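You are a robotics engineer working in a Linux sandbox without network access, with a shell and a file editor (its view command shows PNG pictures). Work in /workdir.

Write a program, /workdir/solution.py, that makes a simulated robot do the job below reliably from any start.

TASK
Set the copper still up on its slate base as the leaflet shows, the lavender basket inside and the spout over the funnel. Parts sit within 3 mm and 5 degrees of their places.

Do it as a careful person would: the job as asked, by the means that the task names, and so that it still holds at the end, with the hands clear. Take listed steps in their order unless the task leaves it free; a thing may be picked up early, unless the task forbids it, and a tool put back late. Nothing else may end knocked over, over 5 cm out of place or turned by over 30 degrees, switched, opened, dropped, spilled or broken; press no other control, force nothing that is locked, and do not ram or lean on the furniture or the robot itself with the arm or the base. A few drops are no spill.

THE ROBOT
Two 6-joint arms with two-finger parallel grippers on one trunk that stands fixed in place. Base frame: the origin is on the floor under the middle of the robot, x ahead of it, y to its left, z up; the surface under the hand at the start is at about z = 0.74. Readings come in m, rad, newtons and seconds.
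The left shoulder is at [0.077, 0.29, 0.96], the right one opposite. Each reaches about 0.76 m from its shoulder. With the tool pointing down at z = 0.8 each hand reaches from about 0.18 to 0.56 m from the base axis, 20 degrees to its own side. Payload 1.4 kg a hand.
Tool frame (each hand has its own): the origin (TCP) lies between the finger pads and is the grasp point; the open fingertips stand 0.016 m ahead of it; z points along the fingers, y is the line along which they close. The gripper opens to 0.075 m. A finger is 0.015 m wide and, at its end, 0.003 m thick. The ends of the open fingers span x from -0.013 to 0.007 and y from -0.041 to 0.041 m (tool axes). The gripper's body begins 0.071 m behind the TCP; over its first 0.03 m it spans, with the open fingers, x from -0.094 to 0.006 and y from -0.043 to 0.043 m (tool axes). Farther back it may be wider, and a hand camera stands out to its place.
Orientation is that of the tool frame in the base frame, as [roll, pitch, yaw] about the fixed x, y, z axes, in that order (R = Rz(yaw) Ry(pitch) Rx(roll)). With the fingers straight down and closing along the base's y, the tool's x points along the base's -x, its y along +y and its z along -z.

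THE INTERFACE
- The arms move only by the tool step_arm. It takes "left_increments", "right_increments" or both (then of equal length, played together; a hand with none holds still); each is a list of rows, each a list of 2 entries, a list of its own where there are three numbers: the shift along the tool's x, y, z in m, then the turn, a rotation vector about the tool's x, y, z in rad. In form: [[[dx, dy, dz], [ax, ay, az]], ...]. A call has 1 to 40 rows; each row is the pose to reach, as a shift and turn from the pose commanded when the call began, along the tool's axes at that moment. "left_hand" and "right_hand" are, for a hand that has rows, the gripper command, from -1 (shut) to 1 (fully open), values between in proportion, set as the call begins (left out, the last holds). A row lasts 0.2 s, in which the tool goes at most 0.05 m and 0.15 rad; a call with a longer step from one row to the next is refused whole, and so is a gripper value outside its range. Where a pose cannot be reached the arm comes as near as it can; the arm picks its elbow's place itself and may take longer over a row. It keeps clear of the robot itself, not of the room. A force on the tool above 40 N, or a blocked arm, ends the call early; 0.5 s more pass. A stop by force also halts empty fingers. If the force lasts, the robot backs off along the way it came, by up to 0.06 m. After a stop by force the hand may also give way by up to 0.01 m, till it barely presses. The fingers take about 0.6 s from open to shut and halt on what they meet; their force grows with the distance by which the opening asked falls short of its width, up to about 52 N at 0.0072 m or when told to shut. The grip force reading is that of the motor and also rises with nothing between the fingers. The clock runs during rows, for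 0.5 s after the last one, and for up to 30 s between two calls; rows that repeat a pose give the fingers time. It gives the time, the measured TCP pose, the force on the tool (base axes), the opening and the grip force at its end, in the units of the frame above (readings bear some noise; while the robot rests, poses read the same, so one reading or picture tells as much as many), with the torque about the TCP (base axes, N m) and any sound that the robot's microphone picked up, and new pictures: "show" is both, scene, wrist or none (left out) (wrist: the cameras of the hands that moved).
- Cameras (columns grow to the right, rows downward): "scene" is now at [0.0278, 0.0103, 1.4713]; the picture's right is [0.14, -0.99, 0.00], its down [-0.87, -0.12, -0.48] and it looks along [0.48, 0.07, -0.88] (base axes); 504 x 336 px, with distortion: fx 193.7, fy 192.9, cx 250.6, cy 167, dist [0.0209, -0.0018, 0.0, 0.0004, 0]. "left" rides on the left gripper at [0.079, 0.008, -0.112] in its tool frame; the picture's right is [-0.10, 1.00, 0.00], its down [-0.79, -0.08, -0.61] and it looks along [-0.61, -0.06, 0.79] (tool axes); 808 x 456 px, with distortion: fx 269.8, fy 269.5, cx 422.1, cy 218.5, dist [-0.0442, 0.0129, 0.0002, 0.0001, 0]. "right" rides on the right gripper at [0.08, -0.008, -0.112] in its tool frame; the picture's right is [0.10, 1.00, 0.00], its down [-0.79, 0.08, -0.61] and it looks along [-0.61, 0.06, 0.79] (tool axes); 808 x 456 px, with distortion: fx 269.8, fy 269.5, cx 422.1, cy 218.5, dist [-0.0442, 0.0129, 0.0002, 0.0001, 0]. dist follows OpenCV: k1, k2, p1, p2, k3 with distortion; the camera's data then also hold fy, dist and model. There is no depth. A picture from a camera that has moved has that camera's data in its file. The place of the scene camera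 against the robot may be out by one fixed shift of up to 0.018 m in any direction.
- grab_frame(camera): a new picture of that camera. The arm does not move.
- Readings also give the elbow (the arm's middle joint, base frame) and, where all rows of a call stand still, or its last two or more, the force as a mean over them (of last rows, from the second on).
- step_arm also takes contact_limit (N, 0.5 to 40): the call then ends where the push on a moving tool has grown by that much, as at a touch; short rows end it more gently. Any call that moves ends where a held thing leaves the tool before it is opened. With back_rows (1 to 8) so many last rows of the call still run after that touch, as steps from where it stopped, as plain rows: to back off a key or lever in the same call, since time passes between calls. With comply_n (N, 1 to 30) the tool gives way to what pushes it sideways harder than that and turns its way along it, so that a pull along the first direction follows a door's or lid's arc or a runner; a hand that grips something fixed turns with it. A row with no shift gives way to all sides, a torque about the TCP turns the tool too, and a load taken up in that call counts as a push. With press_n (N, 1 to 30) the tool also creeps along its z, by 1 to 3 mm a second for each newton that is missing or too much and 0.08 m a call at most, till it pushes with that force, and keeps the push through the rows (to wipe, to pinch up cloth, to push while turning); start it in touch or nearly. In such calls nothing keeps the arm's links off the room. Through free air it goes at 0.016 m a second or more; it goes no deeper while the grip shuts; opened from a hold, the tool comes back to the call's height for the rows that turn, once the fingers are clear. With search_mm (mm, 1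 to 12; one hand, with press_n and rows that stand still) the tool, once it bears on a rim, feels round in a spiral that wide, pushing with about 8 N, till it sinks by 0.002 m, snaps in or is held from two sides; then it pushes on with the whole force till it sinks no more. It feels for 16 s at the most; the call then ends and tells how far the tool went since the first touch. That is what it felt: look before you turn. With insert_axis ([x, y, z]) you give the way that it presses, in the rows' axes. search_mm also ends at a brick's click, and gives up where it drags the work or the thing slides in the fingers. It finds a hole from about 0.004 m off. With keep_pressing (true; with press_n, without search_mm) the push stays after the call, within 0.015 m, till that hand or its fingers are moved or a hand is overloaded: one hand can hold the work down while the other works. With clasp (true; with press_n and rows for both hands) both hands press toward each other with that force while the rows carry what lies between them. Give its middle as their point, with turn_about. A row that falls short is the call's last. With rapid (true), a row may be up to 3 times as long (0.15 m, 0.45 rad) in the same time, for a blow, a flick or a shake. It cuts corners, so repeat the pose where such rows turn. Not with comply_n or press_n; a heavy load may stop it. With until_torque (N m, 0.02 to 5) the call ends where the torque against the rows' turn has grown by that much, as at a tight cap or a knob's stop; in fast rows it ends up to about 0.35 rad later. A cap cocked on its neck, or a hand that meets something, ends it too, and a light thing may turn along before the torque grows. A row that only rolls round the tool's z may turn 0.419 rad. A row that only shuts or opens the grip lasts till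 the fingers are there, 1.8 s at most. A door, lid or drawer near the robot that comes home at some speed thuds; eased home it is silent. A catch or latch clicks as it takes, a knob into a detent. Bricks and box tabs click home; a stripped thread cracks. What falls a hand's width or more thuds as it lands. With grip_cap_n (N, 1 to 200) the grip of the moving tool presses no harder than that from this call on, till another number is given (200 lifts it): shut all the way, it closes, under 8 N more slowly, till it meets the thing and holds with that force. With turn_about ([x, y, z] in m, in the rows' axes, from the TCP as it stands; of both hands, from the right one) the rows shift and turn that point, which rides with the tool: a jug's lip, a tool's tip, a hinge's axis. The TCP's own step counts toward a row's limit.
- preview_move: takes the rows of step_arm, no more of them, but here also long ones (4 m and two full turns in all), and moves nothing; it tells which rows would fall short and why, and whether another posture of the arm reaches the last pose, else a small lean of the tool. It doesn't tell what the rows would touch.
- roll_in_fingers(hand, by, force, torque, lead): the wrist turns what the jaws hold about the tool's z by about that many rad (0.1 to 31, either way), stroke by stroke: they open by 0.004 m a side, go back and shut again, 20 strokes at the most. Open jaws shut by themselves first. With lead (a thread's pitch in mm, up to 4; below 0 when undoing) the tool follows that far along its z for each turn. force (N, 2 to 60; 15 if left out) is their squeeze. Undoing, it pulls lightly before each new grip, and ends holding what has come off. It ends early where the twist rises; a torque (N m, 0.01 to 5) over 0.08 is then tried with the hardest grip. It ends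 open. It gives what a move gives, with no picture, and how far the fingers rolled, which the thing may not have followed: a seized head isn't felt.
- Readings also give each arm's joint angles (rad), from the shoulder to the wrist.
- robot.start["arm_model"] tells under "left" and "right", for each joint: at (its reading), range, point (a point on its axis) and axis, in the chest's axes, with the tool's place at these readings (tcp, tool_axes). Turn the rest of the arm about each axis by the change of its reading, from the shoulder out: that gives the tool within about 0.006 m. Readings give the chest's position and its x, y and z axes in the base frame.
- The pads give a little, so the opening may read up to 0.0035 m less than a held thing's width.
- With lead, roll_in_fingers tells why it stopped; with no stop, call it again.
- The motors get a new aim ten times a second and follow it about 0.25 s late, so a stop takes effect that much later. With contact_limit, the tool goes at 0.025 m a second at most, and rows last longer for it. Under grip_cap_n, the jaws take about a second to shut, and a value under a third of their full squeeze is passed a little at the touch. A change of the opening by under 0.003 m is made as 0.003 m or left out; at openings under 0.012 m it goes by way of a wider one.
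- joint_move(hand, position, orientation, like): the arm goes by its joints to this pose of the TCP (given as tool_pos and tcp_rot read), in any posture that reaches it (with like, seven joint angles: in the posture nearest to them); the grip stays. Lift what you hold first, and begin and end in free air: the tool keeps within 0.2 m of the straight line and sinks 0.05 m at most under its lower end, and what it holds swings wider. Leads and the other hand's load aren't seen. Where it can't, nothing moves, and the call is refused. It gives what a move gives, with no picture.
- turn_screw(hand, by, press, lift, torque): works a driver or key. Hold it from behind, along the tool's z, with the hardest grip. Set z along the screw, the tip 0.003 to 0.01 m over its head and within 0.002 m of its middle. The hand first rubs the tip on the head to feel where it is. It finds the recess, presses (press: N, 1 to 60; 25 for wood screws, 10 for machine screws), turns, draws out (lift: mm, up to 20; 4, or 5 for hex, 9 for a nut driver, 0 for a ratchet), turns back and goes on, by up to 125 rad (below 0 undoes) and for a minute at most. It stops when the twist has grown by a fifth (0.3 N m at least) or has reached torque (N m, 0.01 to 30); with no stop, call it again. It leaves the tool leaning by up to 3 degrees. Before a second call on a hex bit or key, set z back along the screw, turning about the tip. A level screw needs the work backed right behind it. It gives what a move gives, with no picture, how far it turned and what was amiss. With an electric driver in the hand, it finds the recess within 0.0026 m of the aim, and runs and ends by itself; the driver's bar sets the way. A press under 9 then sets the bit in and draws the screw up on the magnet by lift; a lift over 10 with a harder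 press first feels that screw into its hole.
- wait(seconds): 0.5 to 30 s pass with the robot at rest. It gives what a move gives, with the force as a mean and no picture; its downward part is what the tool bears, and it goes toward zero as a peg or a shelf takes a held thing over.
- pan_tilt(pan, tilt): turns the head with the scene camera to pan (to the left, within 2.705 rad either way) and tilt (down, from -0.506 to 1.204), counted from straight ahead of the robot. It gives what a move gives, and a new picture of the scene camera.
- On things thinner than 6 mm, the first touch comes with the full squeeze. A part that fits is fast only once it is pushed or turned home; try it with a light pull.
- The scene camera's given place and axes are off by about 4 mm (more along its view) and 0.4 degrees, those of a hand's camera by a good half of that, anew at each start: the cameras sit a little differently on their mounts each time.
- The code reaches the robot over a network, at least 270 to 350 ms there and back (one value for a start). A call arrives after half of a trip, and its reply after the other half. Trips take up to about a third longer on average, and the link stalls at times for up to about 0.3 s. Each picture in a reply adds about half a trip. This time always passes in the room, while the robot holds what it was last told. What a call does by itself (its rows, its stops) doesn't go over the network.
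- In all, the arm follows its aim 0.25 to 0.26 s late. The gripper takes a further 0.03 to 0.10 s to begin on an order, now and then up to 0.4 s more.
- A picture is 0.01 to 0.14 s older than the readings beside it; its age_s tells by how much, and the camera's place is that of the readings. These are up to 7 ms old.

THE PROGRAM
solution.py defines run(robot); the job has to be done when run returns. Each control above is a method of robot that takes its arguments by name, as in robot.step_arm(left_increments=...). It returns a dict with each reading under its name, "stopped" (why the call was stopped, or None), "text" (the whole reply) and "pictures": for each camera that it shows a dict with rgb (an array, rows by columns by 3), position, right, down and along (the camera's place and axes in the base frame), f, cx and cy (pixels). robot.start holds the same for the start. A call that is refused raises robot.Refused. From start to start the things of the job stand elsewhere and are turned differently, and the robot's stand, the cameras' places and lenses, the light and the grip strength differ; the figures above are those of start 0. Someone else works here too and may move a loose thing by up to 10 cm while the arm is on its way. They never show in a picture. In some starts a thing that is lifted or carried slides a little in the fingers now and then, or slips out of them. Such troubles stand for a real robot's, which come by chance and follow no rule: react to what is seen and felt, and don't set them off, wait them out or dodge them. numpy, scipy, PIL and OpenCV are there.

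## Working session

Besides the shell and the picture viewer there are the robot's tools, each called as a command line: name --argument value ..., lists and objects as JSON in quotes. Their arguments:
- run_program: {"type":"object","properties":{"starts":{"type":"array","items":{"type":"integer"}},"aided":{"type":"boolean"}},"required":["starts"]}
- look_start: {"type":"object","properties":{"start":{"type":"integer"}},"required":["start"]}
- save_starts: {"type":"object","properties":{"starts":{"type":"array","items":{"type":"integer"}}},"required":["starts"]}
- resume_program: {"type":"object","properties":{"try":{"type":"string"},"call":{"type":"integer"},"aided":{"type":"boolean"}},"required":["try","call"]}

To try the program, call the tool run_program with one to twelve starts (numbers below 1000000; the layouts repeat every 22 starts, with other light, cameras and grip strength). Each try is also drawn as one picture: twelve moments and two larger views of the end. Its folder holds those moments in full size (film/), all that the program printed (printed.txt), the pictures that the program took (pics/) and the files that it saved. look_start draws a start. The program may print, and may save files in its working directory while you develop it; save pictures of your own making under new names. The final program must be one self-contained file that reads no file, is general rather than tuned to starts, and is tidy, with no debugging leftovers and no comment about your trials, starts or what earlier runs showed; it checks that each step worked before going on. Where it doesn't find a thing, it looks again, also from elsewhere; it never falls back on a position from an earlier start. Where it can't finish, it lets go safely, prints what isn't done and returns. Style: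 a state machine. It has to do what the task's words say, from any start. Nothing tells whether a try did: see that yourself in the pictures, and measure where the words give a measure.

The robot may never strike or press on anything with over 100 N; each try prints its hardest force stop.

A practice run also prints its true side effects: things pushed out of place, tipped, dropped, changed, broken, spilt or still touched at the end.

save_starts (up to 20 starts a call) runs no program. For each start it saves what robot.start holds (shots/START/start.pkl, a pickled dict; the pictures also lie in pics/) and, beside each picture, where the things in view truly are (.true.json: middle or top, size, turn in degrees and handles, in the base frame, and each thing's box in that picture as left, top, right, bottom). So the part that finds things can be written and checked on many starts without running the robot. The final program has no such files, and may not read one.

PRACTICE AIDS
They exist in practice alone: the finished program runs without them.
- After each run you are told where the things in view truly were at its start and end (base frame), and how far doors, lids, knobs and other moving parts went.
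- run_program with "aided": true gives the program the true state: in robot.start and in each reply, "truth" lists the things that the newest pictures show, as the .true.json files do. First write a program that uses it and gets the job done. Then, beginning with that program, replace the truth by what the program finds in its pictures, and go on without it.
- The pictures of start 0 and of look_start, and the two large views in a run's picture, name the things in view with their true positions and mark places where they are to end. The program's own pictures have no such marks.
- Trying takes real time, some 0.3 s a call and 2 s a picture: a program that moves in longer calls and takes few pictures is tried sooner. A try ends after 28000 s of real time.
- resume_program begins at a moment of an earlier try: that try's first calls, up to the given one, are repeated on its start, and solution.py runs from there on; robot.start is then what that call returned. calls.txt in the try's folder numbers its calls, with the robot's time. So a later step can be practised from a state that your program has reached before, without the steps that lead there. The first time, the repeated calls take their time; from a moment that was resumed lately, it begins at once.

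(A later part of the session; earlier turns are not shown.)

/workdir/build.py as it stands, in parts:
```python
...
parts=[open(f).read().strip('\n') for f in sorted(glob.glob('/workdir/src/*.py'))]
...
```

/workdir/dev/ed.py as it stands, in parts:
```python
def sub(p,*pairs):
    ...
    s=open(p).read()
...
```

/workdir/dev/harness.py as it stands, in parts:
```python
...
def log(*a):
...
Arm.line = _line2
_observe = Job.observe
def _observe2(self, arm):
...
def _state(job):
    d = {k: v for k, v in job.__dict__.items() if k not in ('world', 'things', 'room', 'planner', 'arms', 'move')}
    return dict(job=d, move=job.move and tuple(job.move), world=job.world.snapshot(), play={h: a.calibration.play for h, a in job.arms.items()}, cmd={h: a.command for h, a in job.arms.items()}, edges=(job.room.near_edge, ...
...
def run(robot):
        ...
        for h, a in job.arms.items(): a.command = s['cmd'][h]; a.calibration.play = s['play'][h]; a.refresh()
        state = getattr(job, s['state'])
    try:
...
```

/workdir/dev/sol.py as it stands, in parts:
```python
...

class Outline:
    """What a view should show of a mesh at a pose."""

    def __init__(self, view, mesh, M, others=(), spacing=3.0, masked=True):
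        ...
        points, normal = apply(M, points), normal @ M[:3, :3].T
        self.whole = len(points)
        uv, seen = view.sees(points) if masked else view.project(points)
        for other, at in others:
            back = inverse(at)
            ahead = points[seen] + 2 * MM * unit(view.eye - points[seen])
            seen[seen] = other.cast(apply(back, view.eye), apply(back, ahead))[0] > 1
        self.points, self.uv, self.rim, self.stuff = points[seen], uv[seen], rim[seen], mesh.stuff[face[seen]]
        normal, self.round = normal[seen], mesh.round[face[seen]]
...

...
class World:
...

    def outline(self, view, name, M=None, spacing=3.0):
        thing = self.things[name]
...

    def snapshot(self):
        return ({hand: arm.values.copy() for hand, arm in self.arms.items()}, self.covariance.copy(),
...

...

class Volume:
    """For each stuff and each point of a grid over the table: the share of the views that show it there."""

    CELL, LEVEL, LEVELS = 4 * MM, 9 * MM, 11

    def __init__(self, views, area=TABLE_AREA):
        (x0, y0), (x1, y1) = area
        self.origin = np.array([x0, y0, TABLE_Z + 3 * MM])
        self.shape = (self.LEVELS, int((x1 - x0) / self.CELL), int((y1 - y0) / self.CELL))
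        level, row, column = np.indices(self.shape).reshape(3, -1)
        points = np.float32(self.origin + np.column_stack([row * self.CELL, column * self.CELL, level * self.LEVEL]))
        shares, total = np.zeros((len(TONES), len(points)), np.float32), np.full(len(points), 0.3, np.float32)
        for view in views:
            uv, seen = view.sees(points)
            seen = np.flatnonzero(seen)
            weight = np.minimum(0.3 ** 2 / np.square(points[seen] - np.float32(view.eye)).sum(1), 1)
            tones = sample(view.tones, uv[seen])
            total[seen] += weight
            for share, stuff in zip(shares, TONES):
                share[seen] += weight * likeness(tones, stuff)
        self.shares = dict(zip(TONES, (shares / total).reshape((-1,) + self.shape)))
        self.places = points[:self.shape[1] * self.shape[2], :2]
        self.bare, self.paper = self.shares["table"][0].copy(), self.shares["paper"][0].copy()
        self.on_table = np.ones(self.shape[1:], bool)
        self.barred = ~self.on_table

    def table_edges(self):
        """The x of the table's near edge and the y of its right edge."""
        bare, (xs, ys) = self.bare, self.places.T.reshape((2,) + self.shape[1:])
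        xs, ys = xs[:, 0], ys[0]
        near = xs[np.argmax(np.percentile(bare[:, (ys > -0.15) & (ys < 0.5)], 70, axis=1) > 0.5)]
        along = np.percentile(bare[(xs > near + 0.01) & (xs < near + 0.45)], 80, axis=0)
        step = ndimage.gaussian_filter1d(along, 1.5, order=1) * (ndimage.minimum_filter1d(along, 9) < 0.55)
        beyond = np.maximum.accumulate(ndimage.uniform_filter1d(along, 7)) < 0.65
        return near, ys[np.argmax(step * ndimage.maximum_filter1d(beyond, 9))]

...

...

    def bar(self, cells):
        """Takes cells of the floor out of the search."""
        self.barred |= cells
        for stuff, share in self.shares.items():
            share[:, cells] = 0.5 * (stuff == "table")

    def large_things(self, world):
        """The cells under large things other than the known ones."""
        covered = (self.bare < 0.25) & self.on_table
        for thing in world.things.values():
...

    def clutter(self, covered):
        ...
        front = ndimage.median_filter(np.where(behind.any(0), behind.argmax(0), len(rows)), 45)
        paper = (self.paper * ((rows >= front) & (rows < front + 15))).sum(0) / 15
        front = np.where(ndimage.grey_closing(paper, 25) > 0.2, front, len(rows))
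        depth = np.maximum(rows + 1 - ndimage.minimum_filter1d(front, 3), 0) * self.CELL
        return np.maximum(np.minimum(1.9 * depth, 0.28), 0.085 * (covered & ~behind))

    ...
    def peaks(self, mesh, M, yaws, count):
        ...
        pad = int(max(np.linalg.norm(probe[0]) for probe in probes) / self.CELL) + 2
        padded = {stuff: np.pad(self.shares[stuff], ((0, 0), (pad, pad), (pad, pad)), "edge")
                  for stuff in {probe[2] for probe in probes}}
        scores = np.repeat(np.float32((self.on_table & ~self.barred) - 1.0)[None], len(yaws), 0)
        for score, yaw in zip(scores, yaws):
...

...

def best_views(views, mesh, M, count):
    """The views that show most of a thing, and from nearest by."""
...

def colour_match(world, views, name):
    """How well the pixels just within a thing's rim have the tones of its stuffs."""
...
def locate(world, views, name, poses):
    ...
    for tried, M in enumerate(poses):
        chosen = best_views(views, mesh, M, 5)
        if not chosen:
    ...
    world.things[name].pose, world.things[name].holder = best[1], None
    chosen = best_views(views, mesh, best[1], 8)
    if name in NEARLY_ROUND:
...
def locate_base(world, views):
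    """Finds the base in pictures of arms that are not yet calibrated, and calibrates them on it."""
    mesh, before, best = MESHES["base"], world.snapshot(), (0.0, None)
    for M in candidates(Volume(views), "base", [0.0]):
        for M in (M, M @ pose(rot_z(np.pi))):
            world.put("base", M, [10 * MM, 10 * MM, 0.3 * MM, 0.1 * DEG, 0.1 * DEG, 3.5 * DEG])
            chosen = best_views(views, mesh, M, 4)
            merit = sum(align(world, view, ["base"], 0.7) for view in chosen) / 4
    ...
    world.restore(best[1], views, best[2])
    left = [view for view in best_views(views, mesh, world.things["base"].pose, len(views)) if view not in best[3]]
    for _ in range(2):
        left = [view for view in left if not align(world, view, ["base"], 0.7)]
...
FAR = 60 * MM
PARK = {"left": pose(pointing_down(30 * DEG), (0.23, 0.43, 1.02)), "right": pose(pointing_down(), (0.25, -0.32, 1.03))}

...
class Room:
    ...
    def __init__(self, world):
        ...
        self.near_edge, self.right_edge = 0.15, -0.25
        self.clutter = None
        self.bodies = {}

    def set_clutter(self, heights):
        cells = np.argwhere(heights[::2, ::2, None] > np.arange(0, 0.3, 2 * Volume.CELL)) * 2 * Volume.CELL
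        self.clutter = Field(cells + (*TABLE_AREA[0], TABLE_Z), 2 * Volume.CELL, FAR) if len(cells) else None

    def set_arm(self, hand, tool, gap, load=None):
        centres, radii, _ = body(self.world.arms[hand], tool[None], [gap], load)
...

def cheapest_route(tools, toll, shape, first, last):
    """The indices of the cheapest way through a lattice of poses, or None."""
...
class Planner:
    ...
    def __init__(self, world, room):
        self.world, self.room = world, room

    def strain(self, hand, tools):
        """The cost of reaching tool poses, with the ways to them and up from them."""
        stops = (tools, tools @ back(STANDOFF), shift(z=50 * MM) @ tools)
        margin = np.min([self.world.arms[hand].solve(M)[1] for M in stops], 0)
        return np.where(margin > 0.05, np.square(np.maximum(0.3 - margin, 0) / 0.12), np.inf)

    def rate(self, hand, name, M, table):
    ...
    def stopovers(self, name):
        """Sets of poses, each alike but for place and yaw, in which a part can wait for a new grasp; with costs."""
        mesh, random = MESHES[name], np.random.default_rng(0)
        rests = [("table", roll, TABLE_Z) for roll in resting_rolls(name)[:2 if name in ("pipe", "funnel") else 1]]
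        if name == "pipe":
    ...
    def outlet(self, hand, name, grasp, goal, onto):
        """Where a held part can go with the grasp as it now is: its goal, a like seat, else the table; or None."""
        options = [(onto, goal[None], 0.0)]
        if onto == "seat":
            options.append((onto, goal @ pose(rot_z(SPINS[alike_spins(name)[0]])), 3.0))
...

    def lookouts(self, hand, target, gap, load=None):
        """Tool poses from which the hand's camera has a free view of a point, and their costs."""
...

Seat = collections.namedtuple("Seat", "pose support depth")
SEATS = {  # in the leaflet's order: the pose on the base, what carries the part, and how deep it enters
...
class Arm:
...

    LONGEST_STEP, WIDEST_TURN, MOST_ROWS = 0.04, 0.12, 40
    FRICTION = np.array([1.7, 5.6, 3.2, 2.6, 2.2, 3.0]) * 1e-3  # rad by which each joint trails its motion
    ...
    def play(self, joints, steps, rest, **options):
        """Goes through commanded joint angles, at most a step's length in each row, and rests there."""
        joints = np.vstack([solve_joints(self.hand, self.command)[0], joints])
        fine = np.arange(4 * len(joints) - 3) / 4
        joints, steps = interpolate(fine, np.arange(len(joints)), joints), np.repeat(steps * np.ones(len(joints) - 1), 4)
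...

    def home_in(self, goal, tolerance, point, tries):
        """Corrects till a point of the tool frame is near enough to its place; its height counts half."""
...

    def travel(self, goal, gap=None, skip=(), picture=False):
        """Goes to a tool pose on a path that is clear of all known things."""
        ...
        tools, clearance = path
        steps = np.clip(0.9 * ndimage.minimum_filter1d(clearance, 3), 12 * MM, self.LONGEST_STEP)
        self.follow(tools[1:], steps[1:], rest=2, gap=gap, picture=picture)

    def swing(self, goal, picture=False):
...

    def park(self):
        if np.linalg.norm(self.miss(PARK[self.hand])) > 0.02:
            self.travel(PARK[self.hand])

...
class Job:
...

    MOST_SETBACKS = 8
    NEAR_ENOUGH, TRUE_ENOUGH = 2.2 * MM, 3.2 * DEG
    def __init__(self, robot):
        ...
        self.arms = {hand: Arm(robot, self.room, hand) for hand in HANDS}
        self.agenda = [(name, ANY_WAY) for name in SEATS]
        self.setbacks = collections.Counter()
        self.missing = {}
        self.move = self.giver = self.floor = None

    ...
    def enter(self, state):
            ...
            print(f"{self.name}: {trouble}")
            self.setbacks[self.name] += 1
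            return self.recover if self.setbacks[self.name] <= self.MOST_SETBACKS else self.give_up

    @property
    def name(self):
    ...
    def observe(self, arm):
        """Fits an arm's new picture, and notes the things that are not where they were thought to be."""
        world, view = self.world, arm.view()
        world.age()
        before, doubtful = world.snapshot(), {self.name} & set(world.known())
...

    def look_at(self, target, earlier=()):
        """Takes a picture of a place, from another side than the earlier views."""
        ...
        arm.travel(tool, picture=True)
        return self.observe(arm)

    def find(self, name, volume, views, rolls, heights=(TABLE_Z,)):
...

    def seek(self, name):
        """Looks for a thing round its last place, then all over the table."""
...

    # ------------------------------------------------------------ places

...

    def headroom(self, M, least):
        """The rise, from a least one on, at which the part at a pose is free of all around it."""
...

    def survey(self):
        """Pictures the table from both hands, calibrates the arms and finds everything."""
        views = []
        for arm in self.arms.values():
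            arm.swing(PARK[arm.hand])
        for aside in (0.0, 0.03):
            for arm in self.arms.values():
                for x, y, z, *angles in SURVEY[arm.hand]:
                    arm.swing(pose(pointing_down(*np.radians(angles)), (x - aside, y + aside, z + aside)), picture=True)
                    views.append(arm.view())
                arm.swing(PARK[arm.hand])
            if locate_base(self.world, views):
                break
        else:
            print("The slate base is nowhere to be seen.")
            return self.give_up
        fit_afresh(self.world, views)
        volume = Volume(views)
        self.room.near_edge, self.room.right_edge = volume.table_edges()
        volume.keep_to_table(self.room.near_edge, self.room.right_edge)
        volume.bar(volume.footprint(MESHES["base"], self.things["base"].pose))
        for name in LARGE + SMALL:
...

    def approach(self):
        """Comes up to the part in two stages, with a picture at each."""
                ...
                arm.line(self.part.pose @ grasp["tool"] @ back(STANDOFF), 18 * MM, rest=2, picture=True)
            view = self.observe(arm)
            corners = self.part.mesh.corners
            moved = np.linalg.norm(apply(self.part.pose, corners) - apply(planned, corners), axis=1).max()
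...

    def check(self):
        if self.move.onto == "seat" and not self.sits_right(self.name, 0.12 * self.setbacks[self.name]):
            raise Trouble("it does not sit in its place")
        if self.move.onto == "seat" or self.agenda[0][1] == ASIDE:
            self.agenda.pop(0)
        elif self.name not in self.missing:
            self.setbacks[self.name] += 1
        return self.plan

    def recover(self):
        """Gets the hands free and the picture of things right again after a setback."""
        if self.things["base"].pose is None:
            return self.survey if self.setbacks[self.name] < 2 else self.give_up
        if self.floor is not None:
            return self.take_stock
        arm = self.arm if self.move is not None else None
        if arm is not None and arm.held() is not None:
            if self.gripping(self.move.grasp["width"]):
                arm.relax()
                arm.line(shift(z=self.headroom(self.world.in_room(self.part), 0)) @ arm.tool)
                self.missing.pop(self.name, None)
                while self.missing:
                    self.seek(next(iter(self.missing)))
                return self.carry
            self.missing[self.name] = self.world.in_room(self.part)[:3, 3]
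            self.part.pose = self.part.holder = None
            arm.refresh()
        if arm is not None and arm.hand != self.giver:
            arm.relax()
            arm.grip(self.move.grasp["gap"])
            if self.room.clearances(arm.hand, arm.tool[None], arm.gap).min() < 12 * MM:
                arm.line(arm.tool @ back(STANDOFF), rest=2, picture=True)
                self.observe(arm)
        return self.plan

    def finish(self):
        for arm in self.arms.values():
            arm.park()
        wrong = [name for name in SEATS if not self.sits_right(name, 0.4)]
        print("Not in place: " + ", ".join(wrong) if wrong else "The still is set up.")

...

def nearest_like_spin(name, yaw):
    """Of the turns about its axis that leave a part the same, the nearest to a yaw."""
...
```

View /workdir/tmp/a.png

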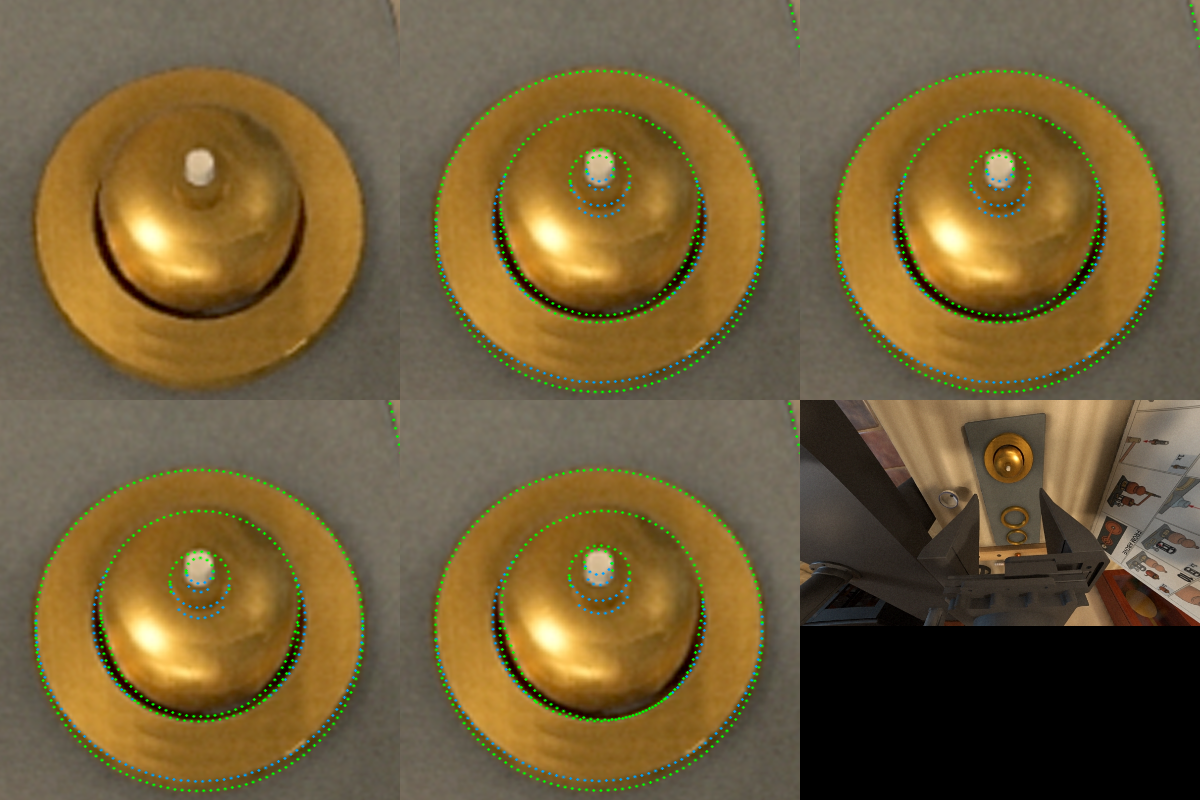

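```bash
cd /workdir; cp -r src tmp/src_v12; cat > tmp/e.py <<'E'
from ed import *
# ---- motion
sub('70','''        joints = np.vstack([solve_joints(self.hand, self.command)[0], joints])
''','''        joints = np.vstack([solve_joints(self.hand, self.command)[0], np.clip(joints, JOINT_LOW + 0.01, JOINT_HIGH - 0.01)])
''','''        steps = np.clip(0.9 * ndimage.minimum_filter1d(clearance, 3), 12 * MM, self.LONGEST_STEP)
        self.follow(tools[1:], steps[1:], rest=2, gap=gap, picture=picture)
''','''        longest = self.LONGEST_STEP if self.held() is None else self.LOADED_STEP
        steps = np.clip(0.9 * ndimage.minimum_filter1d(clearance, 3), 12 * MM, longest)
        self.follow(tools[1:], steps[1:], rest=2, gap=gap, picture=picture)
        if self.error(goal) > 3.5 * MM:  # the robot could not follow some row and counts on from where it got to
            self.command, self.bias = self.tool @ inverse(goal) @ self.command, np.zeros(6)
''','LONGEST_STEP, WIDEST_TURN, MOST_ROWS = 0.04, 0.12, 40','LONGEST_STEP, LOADED_STEP, WIDEST_TURN, MOST_ROWS = 0.04, 0.024, 0.12, 40')
between('70','    def home_in','    def travel','''    def error(self, goal, point=np.zeros(3)):
        """One length for the miss of a point, whose height counts half, and for the turn."""
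        swing = np.linalg.norm(turn_vector(goal[:3, :3] @ self.tool[:3, :3].T))
        return max(np.linalg.norm(self.miss(goal, point) * (1, 1, 0.5)), 0.05 * swing)

    def home_in(self, goal, tolerance, point, tries):
        """Corrects till a point of the tool frame is near enough to its place."""
        for _ in range(tries):
            if self.error(goal, point) > tolerance:
                self.line(goal)

''')
sub('60','''PARK = {"left": pose(pointing_down(30 * DEG), (0.23, 0.43, 1.02)), "right": pose(pointing_down(), (0.25, -0.32, 1.03))}''',
'''PARK = {"left": pose(pointing_down(35 * DEG, 12 * DEG), (0.245, 0.45, 1.02)),
        "right": pose(pointing_down(0, 12 * DEG), (0.27, -0.32, 1.03))}''',
'''        self.clutter = None
''','''        self.clutter = self.heights = None
''','''    def set_clutter(self, heights):
''','''    def set_clutter(self, heights):
        self.heights = heights
''')
sub('60','''    def set_arm(self''','''    def open_places(self):
        """Points just over the table, all over the part of it that is free of tall things."""
        cells = np.argwhere(self.heights[::8, ::8] <= Volume.LOW_CLUTTER) * 8 * Volume.CELL + TABLE_AREA[0]
        cells = cells[(cells > (self.near_edge, self.right_edge)).all(1) & (cells[:, 0] < 0.72)]
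        return np.column_stack([cells, np.full(len(cells), TABLE_Z + 25 * MM)])

    def set_arm(self''')
# ---- vision
sub('40','''        for other, at in others:
            back = inverse(at)
            ahead = points[seen] + 2 * MM * unit(view.eye - points[seen])
            seen[seen] = other.cast(apply(back, view.eye), apply(back, ahead))[0] > 1
''','''        seen[seen] = in_sight(view.eye, points[seen], others)
''','''class Outline:
''','''def in_sight(eye, points, obstacles):
    """Which points are behind none of some meshes at their poses."""
    seen, points = np.ones(len(points), bool), points + 2 * MM * unit(eye - points)
    for mesh, M in obstacles:
        back = inverse(M)
        seen[seen] = mesh.cast(apply(back, eye), apply(back, points[seen]))[0] > 1
    return seen


class Outline:
''','''        self.whole = len(points)
''','')
between('40','    def outline(self, view, name','    def snapshot','''    def obstacles(self, view=None, but=None):
        return [(thing.mesh, self.in_room(thing, view)) for thing in self.things.values()
                if thing.pose is not None and thing.name != but]

    def outline(self, view, name, M=None, spacing=3.0):
        thing = self.things[name]
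        return Outline(view, thing.mesh, self.in_room(thing, view) if M is None else M, self.obstacles(view, name), spacing)

''')
# ---- finding
between('50','class Volume:','    def table_edges','''class Volume:
    """For each stuff and each point of a grid over the table: the share of the views that show it there."""

    CELL, LEVEL, LEVELS = 4 * MM, 9 * MM, 11
    LOW_CLUTTER = 0.085

    def __init__(self, views=(), obstacles=()):
        (x0, y0), (x1, y1) = TABLE_AREA
        self.origin = np.array([x0, y0, TABLE_Z + 3 * MM])
        self.shape = (self.LEVELS, int((x1 - x0) / self.CELL), int((y1 - y0) / self.CELL))
        level, row, column = np.indices(self.shape).reshape(3, -1)
        self.points = np.float32(self.origin + np.column_stack([row * self.CELL, column * self.CELL, level * self.LEVEL]))
        self.coarse = np.ravel_multi_index((level - level % 2, row - row % 2, column - column % 2), self.shape)
        self.places = self.points[:self.shape[1] * self.shape[2], :2]
        self.sums = {stuff: np.zeros(self.shape, np.float32) for stuff in TONES}
        self.total = np.full(self.shape, 0.3, np.float32)
        self.on_table, self.barred = np.ones(self.shape[1:], bool), np.zeros(self.shape[1:], bool)
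        for view in views:
            self.add(view, obstacles)

    def add(self, view, obstacles):
        uv, seen = view.sees(self.points)
        tested = seen & (self.coarse == np.arange(len(seen)))
        tested[tested] = ~in_sight(view.eye, self.points[tested], obstacles)
        seen = np.flatnonzero(seen & ~tested[self.coarse])
        weight = np.minimum(0.3 ** 2 / np.square(self.points[seen] - np.float32(view.eye)).sum(1), 1)
        tones = sample(view.tones, uv[seen])
        self.total.ravel()[seen] += weight
        for stuff, sums in self.sums.items():
            sums.ravel()[seen] += weight * likeness(tones, stuff)

    def share(self, stuff):
        return self.sums[stuff] / self.total

''')
sub('50','''        bare, (xs, ys) = self.bare, self''','''        bare, (xs, ys) = self.share("table")[0], self''','''    def bar(self, cells):
        """Takes cells of the floor out of the search."""
        self.barred |= cells
        for stuff, share in self.shares.items():
            share[:, cells] = 0.5 * (stuff == "table")

''','','(self.bare < 0.25)','(self.share("table")[0] < 0.25)','(self.paper * (','(self.share("paper")[0] * (','0.085 * (covered','self.LOW_CLUTTER * (covered',
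'''        padded = {stuff: np.pad(self.shares[stuff], ((0, 0), (pad, pad), (pad, pad)), "edge")
                  for stuff in {probe[2] for probe in probes}}
''','''        shares = {stuff: np.where(self.barred, np.float32(0.5 * (stuff == "table")), self.share(stuff))
                  for stuff in {probe[2] for probe in probes}}
        padded = {stuff: np.pad(share, ((0, 0), (pad, pad), (pad, pad)), "edge") for stuff, share in shares.items()}
''')
between('50','def best_views','def colour_match','''def best_views(world, views, name, M, count):
    """The views that show most of a thing, and from nearest by."""
    corners, obstacles = MESHES[name].corners, world.obstacles(but=name)
    points, worth = apply(M, corners[::len(corners) // 40 + 1]), []
    for view in views:
        seen = in_sight(view.eye, points[view.sees(points)[1]], obstacles).sum() / len(points)
        worth.append(seen ** (1 if seen > 0.5 else 2) / np.linalg.norm(view.eye - points.mean(0)))
    return [views[k] for k in np.argsort(worth)[::-1][:count] if worth[k] > 0.1]


''')
sub('50','best_views(views, mesh, M, 5)','best_views(world, views, name, M, 5)','best_views(views, mesh, best[1], 8)','best_views(world, views, name, best[1], 8)',
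'best_views(views, mesh, M, 4)','best_views(world, views, "base", M, 4)','''    left = [view for view in best_views(views, mesh, world.things["base"].pose, len(views)) if view not in best[3]]
''','''    left = [view for view in best_views(world, views, "base", world.things["base"].pose, len(views)) if view not in best[3]]
''','''    mesh, before, best = MESHES["base"], world.snapshot(), (0.0, None)
''','''    before, best = world.snapshot(), (0.0, None)
''','seen ** (1 if seen > 0.5 else 2)','seen ** 2')
# ---- planner
between('65','    def lookouts','def cheapest','''    def lookout(self, hand, places, weights, gap, load, earlier):
        """The worth of a hand's best free view of some weighted places, away from earlier views; and the tool's pose."""
        yaw, pitch, roll, distance = self.random.uniform((-2.2, -0.2, -1.9, 0.08), (2.2, 1.1, 1.9, 0.3), (1500, 4)).T
        targets = places[self.random.choice(len(places), len(yaw), p=weights / weights.sum())]
        tools = pose(pointing_down(yaw, pitch, roll), targets) @ pose(p=-distance[:, None] * Z)
        tools = np.concatenate([tools[self.world.arms[hand].solve(tools)[1] > 0.15], PARK[hand][None]])
        cameras = tools @ MOUNT[hand]
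        worth = sharpness(cameras, places) * weights
        worth /= 1 + tightness(self.room.clearances(hand, tools, gap, load=load, rough=True).min(1), 20 * MM, 30 * MM)[:, None]
        for view in earlier:
            worth *= 1 - np.exp(-np.square((cameras[:, :3, 3] - view.eye) / 0.12).sum(1, keepdims=True))
        best = np.argsort(-worth.sum(1))[:20]
        worth = [worth[k] @ in_sight(cameras[k, :3, 3], places, self.world.obstacles()) for k in best]
        return max(worth), tools[best[np.argmax(worth)]]


def sharpness(cameras, places):
    """From 0 to 1: how well hand cameras at poses show each of some places."""
    x, y, z = np.moveaxis(apply(inverse(cameras), places), -1, 0)
    framed = (np.abs(x) < 1.3 * z) & (np.abs(y) < 0.72 * z) & ((y < -0.12 * z) | (np.abs(x) > 0.7 * z))
    return framed * np.minimum(0.2 ** 2 / (x * x + y * y + z * z), 1)


''')
sub('65','''        self.world, self.room = world, room
''','''        self.world, self.room = world, room
        self.random = np.random.default_rng(0)
        self.mishaps = {hand: [] for hand in HANDS}
''','''        """The cost of reaching tool poses, with the ways to them and up from them."""
''','''        """The cost of reaching tool poses, with the ways to them and up from them, and of earlier mishaps there."""
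''','''        return np.where(margin > 0.05, np.square(np.maximum(0.3 - margin, 0) / 0.12), np.inf)
''','''        cost = np.where(margin > 0.05, np.square(np.maximum(0.3 - margin, 0) / 0.12), np.inf)
        for M in self.mishaps[hand]:
            cost += 3 * np.exp(-np.square((tools - M)[..., :3, :] / (0.7, 0.7, 0.7, 0.04)).sum((-1, -2)))
        return cost
''','''        mesh, random = MESHES[name], np.random.default_rng(0)
        rests =''','''        mesh, random = MESHES[name], self.random
        rests =''','''        options = [(onto, goal[None], 0.0)]
''','''        options = [] if goal is None else [(onto, goal[None], 0.0)]
''')
# ---- job
between('80','    def look_at','    # ------------------------------------------------------------ places','''    def look_at(self, places, weights, earlier=()):
        """Takes a picture of some weighted places, from elsewhere than the earlier views."""
        options = []
        for arm in self.arms.values():
            if arm.hand != self.giver:
                with self.room.arms_parked([other(arm.hand)] if self.giver is None else []):
                    worth, tool = self.planner.lookout(arm.hand, places, weights, arm.gap, arm.load(), earlier)
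                options.append((worth * (0.3 if arm.held() is not None else 1.0 if arm.parked() else 1.4), arm, tool))
        _, arm, tool = max(options, key=lambda option: option[0])
        if other(arm.hand) != self.giver:
            self.arms[other(arm.hand)].park()
        arm.travel(tool, picture=True)
        return self.observe(arm)

    def examine(self, names, earlier=()):
        """Takes another picture of some known parts."""
        places = np.vstack([apply(self.world.in_room(self.things[name]), MESHES[name].spheres[::4, :3]) for name in names])
        return self.look_at(places, np.ones(len(places)), earlier)

    def find(self, name, volume, views, rolls, heights=(TABLE_Z,), guesses=()):
        poses = itertools.chain(guesses, racked(self.world, name), candidates(volume, name, rolls, heights))
        if locate(self.world, views, name, poses):
            self.missing.pop(name, None)
        return name not in self.missing

    def seek(self, name):
        """Looks for a thing round its last place, then wherever the table has not yet been seen well."""
        thing, views, last, volume = self.things[name], [], self.missing[name], Volume()
        thing.pose = thing.holder = None
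        volume.keep_to_table(self.room.near_edge, self.room.right_edge)
        volume.barred = self.room.heights > Volume.LOW_CLUTTER
        places = np.vstack([self.room.open_places(), last])
        doubt = np.exp(-np.linalg.norm((places - last)[:, :2], axis=1) / 0.06) + 0.01
        at_seat = name in SEATS and np.linalg.norm((self.place(name)[:3, 3] - last)[:2]) < 0.1
        doubt[-1] += 8 * at_seat
        for _ in range(self.MOST_LOOKS):
            view = self.look_at(places, doubt, views)
            views.append(view)
            volume.add(view, self.world.obstacles(view))
            doubt *= 1 - 0.75 * np.sqrt(sharpness(view.camera, places)) * in_sight(view.eye, places, self.world.obstacles(view))
            guesses = askew(name, self.place(name)) if at_seat and len(views) in (2, 4) else ()
            if len(views) % 2 == 0 and self.find(name, volume, views, likely_rolls(name), (TABLE_Z, TABLE_Z + 18 * MM), guesses):
                self.room.set_clutter(self.room.heights * (volume.barred | ~volume.footprint(thing.mesh, thing.pose, 25 * MM)))
                return
        raise Trouble(f"the {name} is nowhere to be seen")

    def seek_missing(self):
        while self.missing:
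            self.seek(next(iter(self.missing)))

''')
sub('70','''    def park(self):
        if np.linalg.norm(self.miss(PARK[self.hand])) > 0.02:
''','''    def parked(self):
        return self.error(PARK[self.hand]) < 0.02

    def park(self):
        if not self.parked():
''')
sub('50','''def best_views''','''def askew(name, seat):
    """The poses of a part on its seat: straight, and caught on the rim to each side."""
    tilt = min(np.arctan2(SEATS[name].depth, MESHES[name].radius), 25 * DEG)
    lean = shift(z=SEATS[name].depth / 2) @ pose(rot_y(tilt))
    return [seat] + [seat @ pose(rot_z(yaw)) @ lean @ pose(rot_z(-yaw)) for yaw in np.arange(6) * np.pi / 3]


def best_views''')
between('80','        volume.bar(volume.footprint(MESHES["base"]','    def approach','''        volume.barred |= volume.footprint(MESHES["base"], self.things["base"].pose)
        self.find_all(LARGE, volume, views)
        free = Volume(views, self.world.obstacles())
        free.on_table, free.barred = volume.on_table, ndimage.binary_dilation(volume.large_things(self.world), iterations=2)
        self.find_all(SMALL, free, views)
        fit_afresh(self.world, views)
        self.room.set_clutter(volume.clutter(volume.large_things(self.world)))
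        for arm in self.arms.values():
            arm.refresh()
        return self.take_stock

    def take_stock(self):
        """Finds what the survey missed, and notes the parts that have to be brought out before the still is built."""
        self.seek_missing()
        self.agenda = [(name, ANY_WAY) for name in SEATS]
        for name in SEATS:
            self.things[name].pose = levelled(name, self.things[name].pose)
            step = self.planner.time_to_fetch(name)
            if step is not None:
                self.agenda.insert(self.agenda.index((step, ANY_WAY)), (name, ASIDE))
        return self.plan

    def plan(self):
        """Chooses the next move."""
        self.seek_missing()
        if self.giver is None and self.disturbed():
            return self.go_back
        if not self.agenda:
            return self.inspect
        ways = self.agenda[0][1] if self.giver is None else ANY_WAY[:2]
        if ways == ANY_WAY and self.sits_right(self.name):
            self.agenda.pop(0)
            return self.plan
        self.part.pose = levelled(self.name, self.part.pose)
        self.move = self.planner.choose(self.name, self.place(self.name), ways, self.giver)
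        if self.move is not None:
            return self.approach
        if ways == ASIDE and not self.sits_right(self.name, 3):
            self.agenda.pop(0)
            return self.plan
        self.examine([self.name])
        raise Trouble("no grasp is within reach")

''')
sub('80','''    def seek(self, name):''','''    def find_all(self, names, volume, views):
        for name in names:
            rolls = likely_rolls(name) if name in SMALL else [0.0]
            self.missing[name] = None
            if not self.find(name, volume, views, rolls):
                self.missing[name] = apply(next(candidates(volume, name, rolls)), MESHES[name].centre)
            elif name not in ("block", "pipe"):
                volume.barred |= volume.footprint(MESHES[name], self.things[name].pose)

    def seek(self, name):''','''        self.agenda = [(name, ANY_WAY) for name in SEATS]
        self.setbacks''','''        self.agenda = None
        self.setbacks''','self.move = self.giver = self.floor = None','self.move = self.giver = self.last_view = None','MOST_SETBACKS = 8','MOST_SETBACKS, MOST_LOOKS = 10, 14',
'''            view = self.observe(arm)
            corners''','''            self.observe(arm)
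            corners''','''        world, view = self.world, arm.view()
''','''        world = self.world
        view = self.last_view = arm.view()
''','''            self.setbacks[self.name] += 1
            return self.recover if''','''            self.setbacks[self.name] += 1
            if state in (self.grasp, self.lift, self.lower):
                self.planner.mishaps[self.arm.hand].append(self.arm.tool)
            return self.recover if''','''    def headroom(''','''    def disturbed(self):
        """The parts that were seated and no longer seem to be."""
        return [name for name in SEATS if (name, ANY_WAY) not in self.agenda
                and not self.sits_right(name, 0.5 + 0.12 * self.setbacks[name])]

    def headroom(''')
between('80','    def check','def nearest_like_spin','''    def check(self):
        """Goes on if the part sits in its place, or lies where it was to wait."""
        if self.move.onto == "seat":
            grace = 0.12 * self.setbacks[self.name]
            if not self.sits_right(self.name, grace) and not self.missing:
                self.examine([self.name], [self.last_view])
            if not self.sits_right(self.name, grace):
                raise Trouble("it does not sit in its place")
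        if self.move.onto == "seat" or self.agenda[0][1] == ASIDE:
            self.agenda.pop(0)
        else:
            self.setbacks[self.name] += 1
        return self.plan

    def go_back(self):
        """Looks again at a disturbed part, and if it is off, has all that covers it taken off and put on again."""
        chain = self.disturbed()[:1]
        self.examine(chain, [self.last_view])
        if chain[0] not in self.disturbed() or self.missing:
            return self.plan
        while (SEATS[chain[-1]].cover, ANY_WAY) not in self.agenda + [(None, ANY_WAY)]:
            chain.append(SEATS[chain[-1]].cover)
        self.agenda[:0] = [(name, ASIDE) for name in chain[:0:-1] if self.sits_right(name, 4)] + [(name, ANY_WAY) for name in chain]
        self.setbacks[chain[0]] += 1
        raise Trouble(f"the {chain[0]} has left its place")

    def recover(self):
        """Gets the hands free and the picture of things right again after a setback."""
        if self.agenda is None:
            return self.survey if self.room.heights is None else self.take_stock
        arm = self.arm if self.move is not None else None
        if arm is not None and arm.held() is not None:
            if self.gripping(self.move.grasp["width"]):
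                arm.relax()
                arm.line(shift(z=self.headroom(self.world.in_room(self.part), 0)) @ arm.tool)
                self.missing.pop(self.name, None)
                self.seek_missing()
                return self.carry
            self.missing[self.name] = apply(self.world.in_room(self.part), self.part.mesh.centre)
            self.part.pose = self.part.holder = None
            arm.refresh()
        if arm is not None and arm.hand != self.giver:
            arm.relax()
            arm.grip(self.move.grasp["gap"])
            if self.room.clearances(arm.hand, arm.tool[None], arm.gap).min() < 12 * MM:
                arm.line(arm.tool @ back(STANDOFF), rest=2, picture=True)
                self.observe(arm)
        return self.plan

    def inspect(self):
        """Looks the finished still over, and takes the hands away."""
        self.examine(["funnel", "flask"], [self.last_view])
        if self.missing or self.disturbed():
            return self.plan
        for arm in self.arms.values():
            arm.park()
        print("The still is set up.")
        return None

    def give_up(self):
        """Sets down what is in the hand, takes the hands away and tells what is left."""
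        for arm in self.arms.values():
            with contextlib.suppress(Trouble):
                if arm.held() is not None:
                    self.missing.clear()
                    self.move = self.move._replace(goal=None, onto="table")
                    for state in (self.carry, self.lower):
                        state()
            with contextlib.suppress(Trouble):
                if arm.held() is not None or arm.hand == self.giver:
                    arm.grip(FULL_GAP)
                    arm.line(arm.tool @ back(STANDOFF))
                arm.park()
        undone = [name for name in SEATS if self.agenda is None or (name, ANY_WAY) in self.agenda + [(None, ANY_WAY)]
                  or name in self.disturbed()]
        print("Not done: " + ", ".join(undone))


''')
between('65','Seat = collections',None,'''Seat = collections.namedtuple("Seat", "pose support depth cover")
SEATS = {  # in the leaflet's order: the pose on the base, what carries the part, how deep it enters, and what goes over it
    "burner": Seat(on_base(WIDE_RING, 18), "base", 8 * MM, "wide stand"),
    "wide stand": Seat(on_base(WIDE_RING, 18, 45), "base", 8 * MM, "boiler"),
    "boiler": Seat(on_base(WIDE_RING, 70), "wide stand", 8 * MM, "basket"),
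    "basket": Seat(on_base(WIDE_RING, 113.3), "boiler", 34 * MM, "dome"),
    "dome": Seat(on_base(WIDE_RING, 132), "boiler", 16 * MM, "pipe"),
    "flask": Seat(on_base(SMALL_RING, 18), "base", 8 * MM, "funnel"),
    "funnel": Seat(on_base(SMALL_RING, 59.6), "flask", 14.4 * MM, "pot"),
    "tall stand": Seat(on_base(MIDDLE_RING, 18, 45), "base", 8 * MM, "pot"),
    "pot": Seat(on_base(MIDDLE_RING, 100), "tall stand", 8 * MM, "pipe"),
    "pipe": Seat(on_base(WIDE_RING, 215), "dome", 13 * MM, "thermometer"),
    "thermometer": Seat(on_base(WIDE_RING, 241), "pipe", 14 * MM, None)}
''')
E
./py tmp/e.py && python build.py && cat build.py
```

```text
import glob,sys
out=sys.argv[1] if len(sys.argv)>1 else 'dev/sol.py'
parts=[open(f).read().strip('\n') for f in sorted(glob.glob('/workdir/src/*.py'))]
open(out,'w').write('\n\n\n'.join(parts)+'\n')
```

```bash
cd /workdir; cat > tmp/e.py <<'E'
from ed import *
sub('80','''    def disturbed(self):
        """The parts that were seated and no longer seem to be."""
        return [name for name in SEATS if (name, ANY_WAY) not in self.agenda
                and not self.sits_right(name, 0.5 + 0.12 * self.setbacks[name])]
''','''    def done(self):
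        return [name for name in SEATS if self.agenda is not None and (name, ANY_WAY) not in self.agenda]

    def disturbed(self):
        """The parts that were seated and no longer seem to be."""
        return [name for name in self.done() if not self.sits_right(name, 0.5 + 0.12 * self.setbacks[name])]
''','while (SEATS[chain[-1]].cover, ANY_WAY) not in self.agenda + [(None, ANY_WAY)]:','while SEATS[chain[-1]].cover in self.done():',
'''        undone = [name for name in SEATS if self.agenda is None or (name, ANY_WAY) in self.agenda + [(None, ANY_WAY)]
                  or name in self.disturbed()]
        print("Not done: " + ", ".join(undone))
''','''        print("Not done: " + ", ".join(name for name in SEATS if name not in self.done() or name in self.disturbed()))
''','''            return self.survey if self.room.heights is None else self.take_stock
''','''            return self.give_up if self.room.heights is None else self.take_stock
''')
between('80','    def survey(self)','    def take_stock','''    def survey(self):
        """Pictures the table from both hands, calibrates the arms and finds everything."""
        views = []
        for arm in self.arms.values():
            arm.swing(PARK[arm.hand])
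        for aside in (0.0, 0.03):
            for arm in self.arms.values():
                for x, y, z, *angles in SURVEY[arm.hand]:
                    with contextlib.suppress(Trouble):
                        arm.swing(pose(pointing_down(*np.radians(angles)), (x - aside, y + aside, z + aside)), picture=True)
                        views.append(arm.view())
                arm.swing(PARK[arm.hand])
            if locate_base(self.world, views):
                self.map_table(views)
                return self.take_stock
        raise Trouble("the slate base is nowhere to be seen")

''')
sub('80','''    def seek(self, name):''','''    def map_table(self, views):
        """Finds the table's edges, the large parts, then the small ones between them, and what else stands there."""
        fit_afresh(self.world, views)
        volume = Volume(views)
        self.room.near_edge, self.room.right_edge = volume.table_edges()
        volume.keep_to_table(self.room.near_edge, self.room.right_edge)
        volume.barred |= volume.footprint(MESHES["base"], self.things["base"].pose)
        self.find_all(LARGE, volume, views)
        between = Volume(views, self.world.obstacles())
        between.on_table = volume.on_table
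        between.barred = ndimage.binary_dilation(volume.large_things(self.world), iterations=2)
        self.find_all(SMALL, between, views)
        fit_afresh(self.world, views)
        self.room.set_clutter(volume.clutter(volume.large_things(self.world)))
        for arm in self.arms.values():
            arm.refresh()

    def seek(self, name):''')
sub('/workdir/dev/harness.py',"'arms', 'move')}","'arms', 'move', 'last_view')}","        state = getattr(job, s['state'])","        state = getattr(job, s['state']); job.last_view = type('V', (), dict(eye=np.zeros(3)))",
"_observe = Job.observe","""_travel = Arm.travel
def _travel2(self, goal, *a, **k):
    _travel(self, goal, *a, **k); log('      miss [travel] %.1f' % (self.error(goal) * 1e3))
    if self.error(goal) > 3.5e-3: log('!! RESYNC #%d %.1f' % (_R.n, self.error(goal) * 1e3))
Arm.travel = _travel2
_observe = Job.observe""")
E
./py tmp/e.py && python build.py; cat > dev/surveytest.py <<'E'
from tools import *
def offline_job():
    j=Job.__new__(Job); j.world=World(); j.things=j.world.things; j.room=Room(j.world); j.planner=Planner(j.world,j.room); j.arms={}; j.missing={}; return j
def test(key):
    j=offline_job(); w=j.world
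    if key.isdigit(): n=int(key); V=survey(n,w); T=alltruth(n)
    else: n=int(key.split('start')[1]); V=run_views(key,w); T=truth(n)
    t0=time.time(); ok=locate_base(w,V); t1=time.time(); j.map_table(V); t2=time.time()
    R=rel_truth(T); B=inverse(w.things['base'].pose); s=''
    for k,t in w.things.items():
        if t.pose is None: s+=' MISSING %s'%k
        elif k in R:
            e=(apply(B,t.centre())*1e3-R[k][0])
            if np.linalg.norm(e)>5: s+=' %s %s'%(k,e.round())
    print(key,ok,'%.0f+%.0fs'%(t1-t0,t2-t1),s,flush=True)
    pickle.dump(dict(world=w.snapshot(),edges=(j.room.near_edge,j.room.right_edge),H=j.room.heights,plays=[v.play for v in V]),open(f'/workdir/tmp/map{n}.pkl','wb'))
def mapped(n):
    j=offline_job(); d=pickle.load(open(f'/workdir/tmp/map{n}.pkl','rb')); j.world.restore(d['world']); j.room.near_edge,j.room.right_edge=d['edges']; j.room.set_clutter(d['H'])
    for h in HANDS: j.room.set_arm(h,PARK[h],0.07); j.world.tools[h]=PARK[h]
    return j
if __name__=='__main__':
    for k in sys.argv[1:]: test(k)
E
(./py dev/surveytest.py 012_start1 0 2 4 6 8 11 > tmp/o1.txt 2>&1 &  ./py dev/surveytest.py 012_start3 13 15 17 19 21 31 > tmp/o2.txt 2>&1; wait); cat tmp/o1.txt tmp/o2.txt
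```

```text
012_start1 True 4+23s 
0 True 4+21s 
2 True 4+17s 
4 True 4+21s 
6 True 4+21s 
8 True 5+20s 
11 True 6+19s  MISSING pot
012_start3 True 4+17s 
13 True 4+23s 
15 True 4+21s 
17 True 4+21s 
19 True 5+19s 
21 True 4+20s 
31 True 4+16s 
```

```bash
cd /workdir; cat > tmp/t.py <<'E'
from surveytest import *
j=mapped(11); w=j.world; V=survey(11,w); d=pickle.load(open('/workdir/tmp/map11.pkl','rb')); w.restore(d['world'],V,d['plays'])
T=alltruth(11); R=rel_truth(T); c=apply(w.things['base'].pose,R['pot'][0]*1e-3); print(c,T['pot'],d['edges'])
M=up(c[0],c[1]); B=best_views(w,V,'pot',M,6); print(len(B))
sheet([crop(v,items(w,v),c,.1,300) for v in B]+[cv2.resize(cv2.imread('/workdir/shots/11/pics/000_scene.png')[...,::-1],(450,300))],4)
E
./py tmp/t.py
```

```text
[ 0.52 -0.22  0.78] {'name': 'cooling pot', 'centre': [0.541, -0.214, 0.785], 'size': [0.117, 0.083, 0.09], 'yaw': 36.0, 'tilt': 0, 'foot_top_z': [0.74, 0.83]} (np.float32(0.192), np.float32(-0.268))
6
```

View /workdir/tmp/a.png

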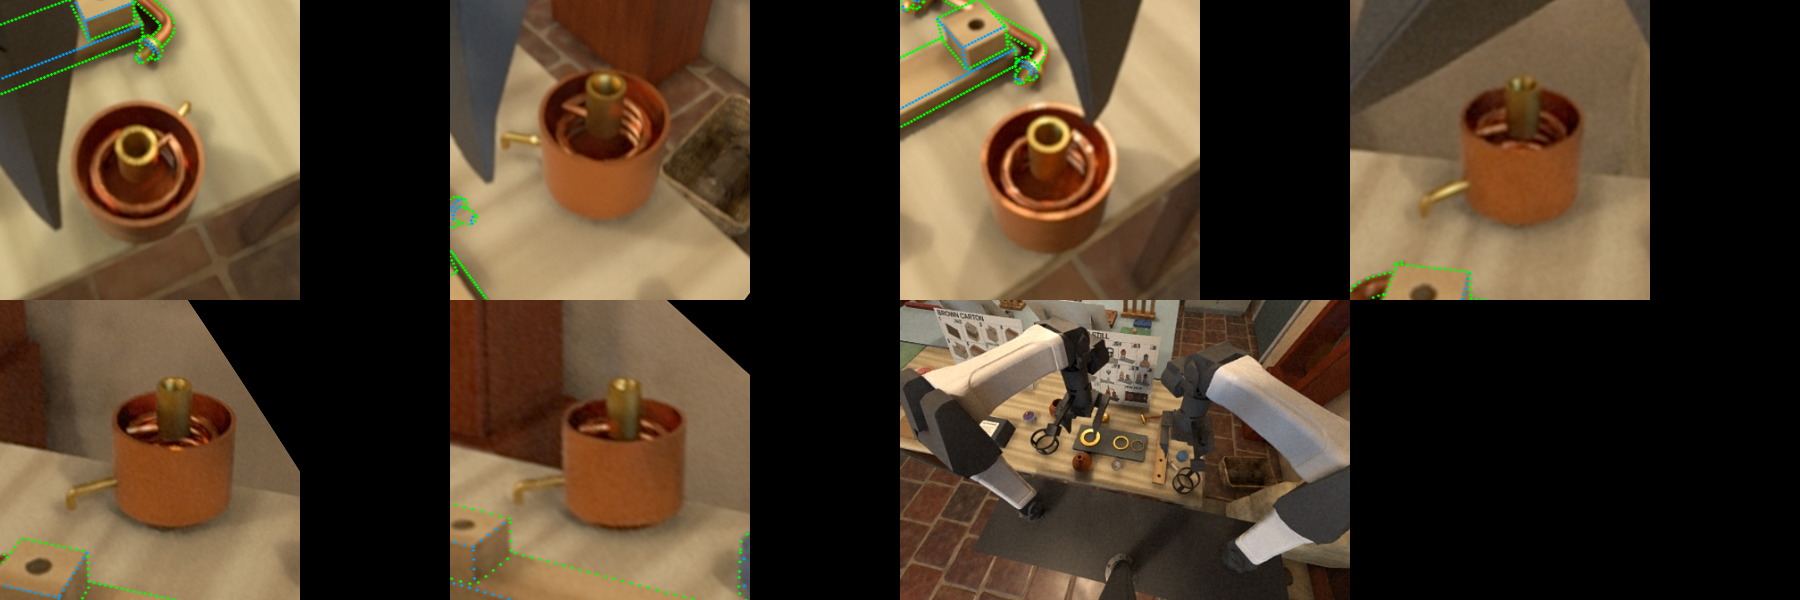

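```bash
cd /workdir; cat > tmp/t.py <<'E'
from surveytest import *
import sol
j=mapped(11); w=j.world; V=survey(11,w); d=pickle.load(open('/workdir/tmp/map11.pkl','rb')); w.restore(d['world'],V,d['plays'])
vol=Volume(V); vol.keep_to_table(*d['edges'])
for k in ('base','boiler'): vol.barred|=vol.footprint(MESHES[k],w.things[k].pose)
mesh=MESHES['pot']; before=w.snapshot()
for M in list(candidates(vol,'pot',[0.])):
    ch=best_views(w,V,'pot',M,5); w.put('pot',M,[3.5*MM,3.5*MM,3*MM,6*DEG,6*DEG,12*DEG],about=mesh.centre); w.fit(ch,['pot'],(3,2),search=True)
    print(M[:3,3]*1e3,w.things['pot'].pose[:3,3]*1e3,w.support(ch,'pot'),colour_match(w,ch,'pot')); w.restore(before,V,d['plays'])
E
./py tmp/t.py
```

```text
[ 510.85 -232.    740.  ] [ 509.83 -232.92  737.36] (np.float64(0.5289957567185289), np.int64(707)) 0.35791674
[262.85 228.   740.  ] [265.65 242.38 733.6 ] (np.float64(0.3225806451612903), np.int64(465)) 0.17730664
[ 510.85 -212.    740.  ] [ 511.84 -223.07  739.87] (np.float64(0.4588068181818182), np.int64(704)) 0.35825333
[266.85 248.   740.  ] [271.84 247.36 732.14] (np.float64(0.3254310344827586), np.int64(464)) 0.18575361
[242.85 228.   740.  ] [244.02 226.54 739.47] (np.float64(0.21804511278195488), np.int64(532)) 0.18311468
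[ 490.85 -216.    740.  ] [ 505.05 -229.22  740.01] (np.float64(0.5328671328671328), np.int64(715)) 0.37578198
```

```bash
cd /workdir; cat >> tmp/t.py <<'E'
w.put('pot',M,[3.5*MM,3.5*MM,3*MM,6*DEG,6*DEG,12*DEG],about=mesh.centre); w.fit(ch,['pot'],(3,2),search=True)
ims=[crop(v,items(w,v),w.things['pot'].centre(),.08,330) for v in ch]
for v in ch:
    o=w.outline(v,'pot'); t=sample(v.tones,o.uv-1.7*o.normal); print(w.support([v],'pot'),np.median(t[o.rim&(o.stuff=='copper')],0))
w.fit(ch,['pot'],(4,3,2,1.5),search=True); print(w.support(ch,'pot'))
ims+=[crop(v,items(w,v),w.things['pot'].centre(),.08,330) for v in ch]
sheet(ims,5)
E
./py tmp/t.py | tail -6
```

```text
(np.float64(0.38095238095238093), np.int64(168)) [-0.23  0.27 -0.13]
(np.float64(0.2795031055900621), np.int64(161)) [-0.7   0.35 -0.34]
(np.float64(0.5686274509803921), np.int64(102)) [-0.48  0.45 -0.27]
(np.float64(0.782608695652174), np.int64(161)) [-0.45  0.36 -0.18]
(np.float64(0.7154471544715447), np.int64(123)) [-0.73  0.48 -0.39]
(np.float64(0.6582278481012658), np.int64(711))
```

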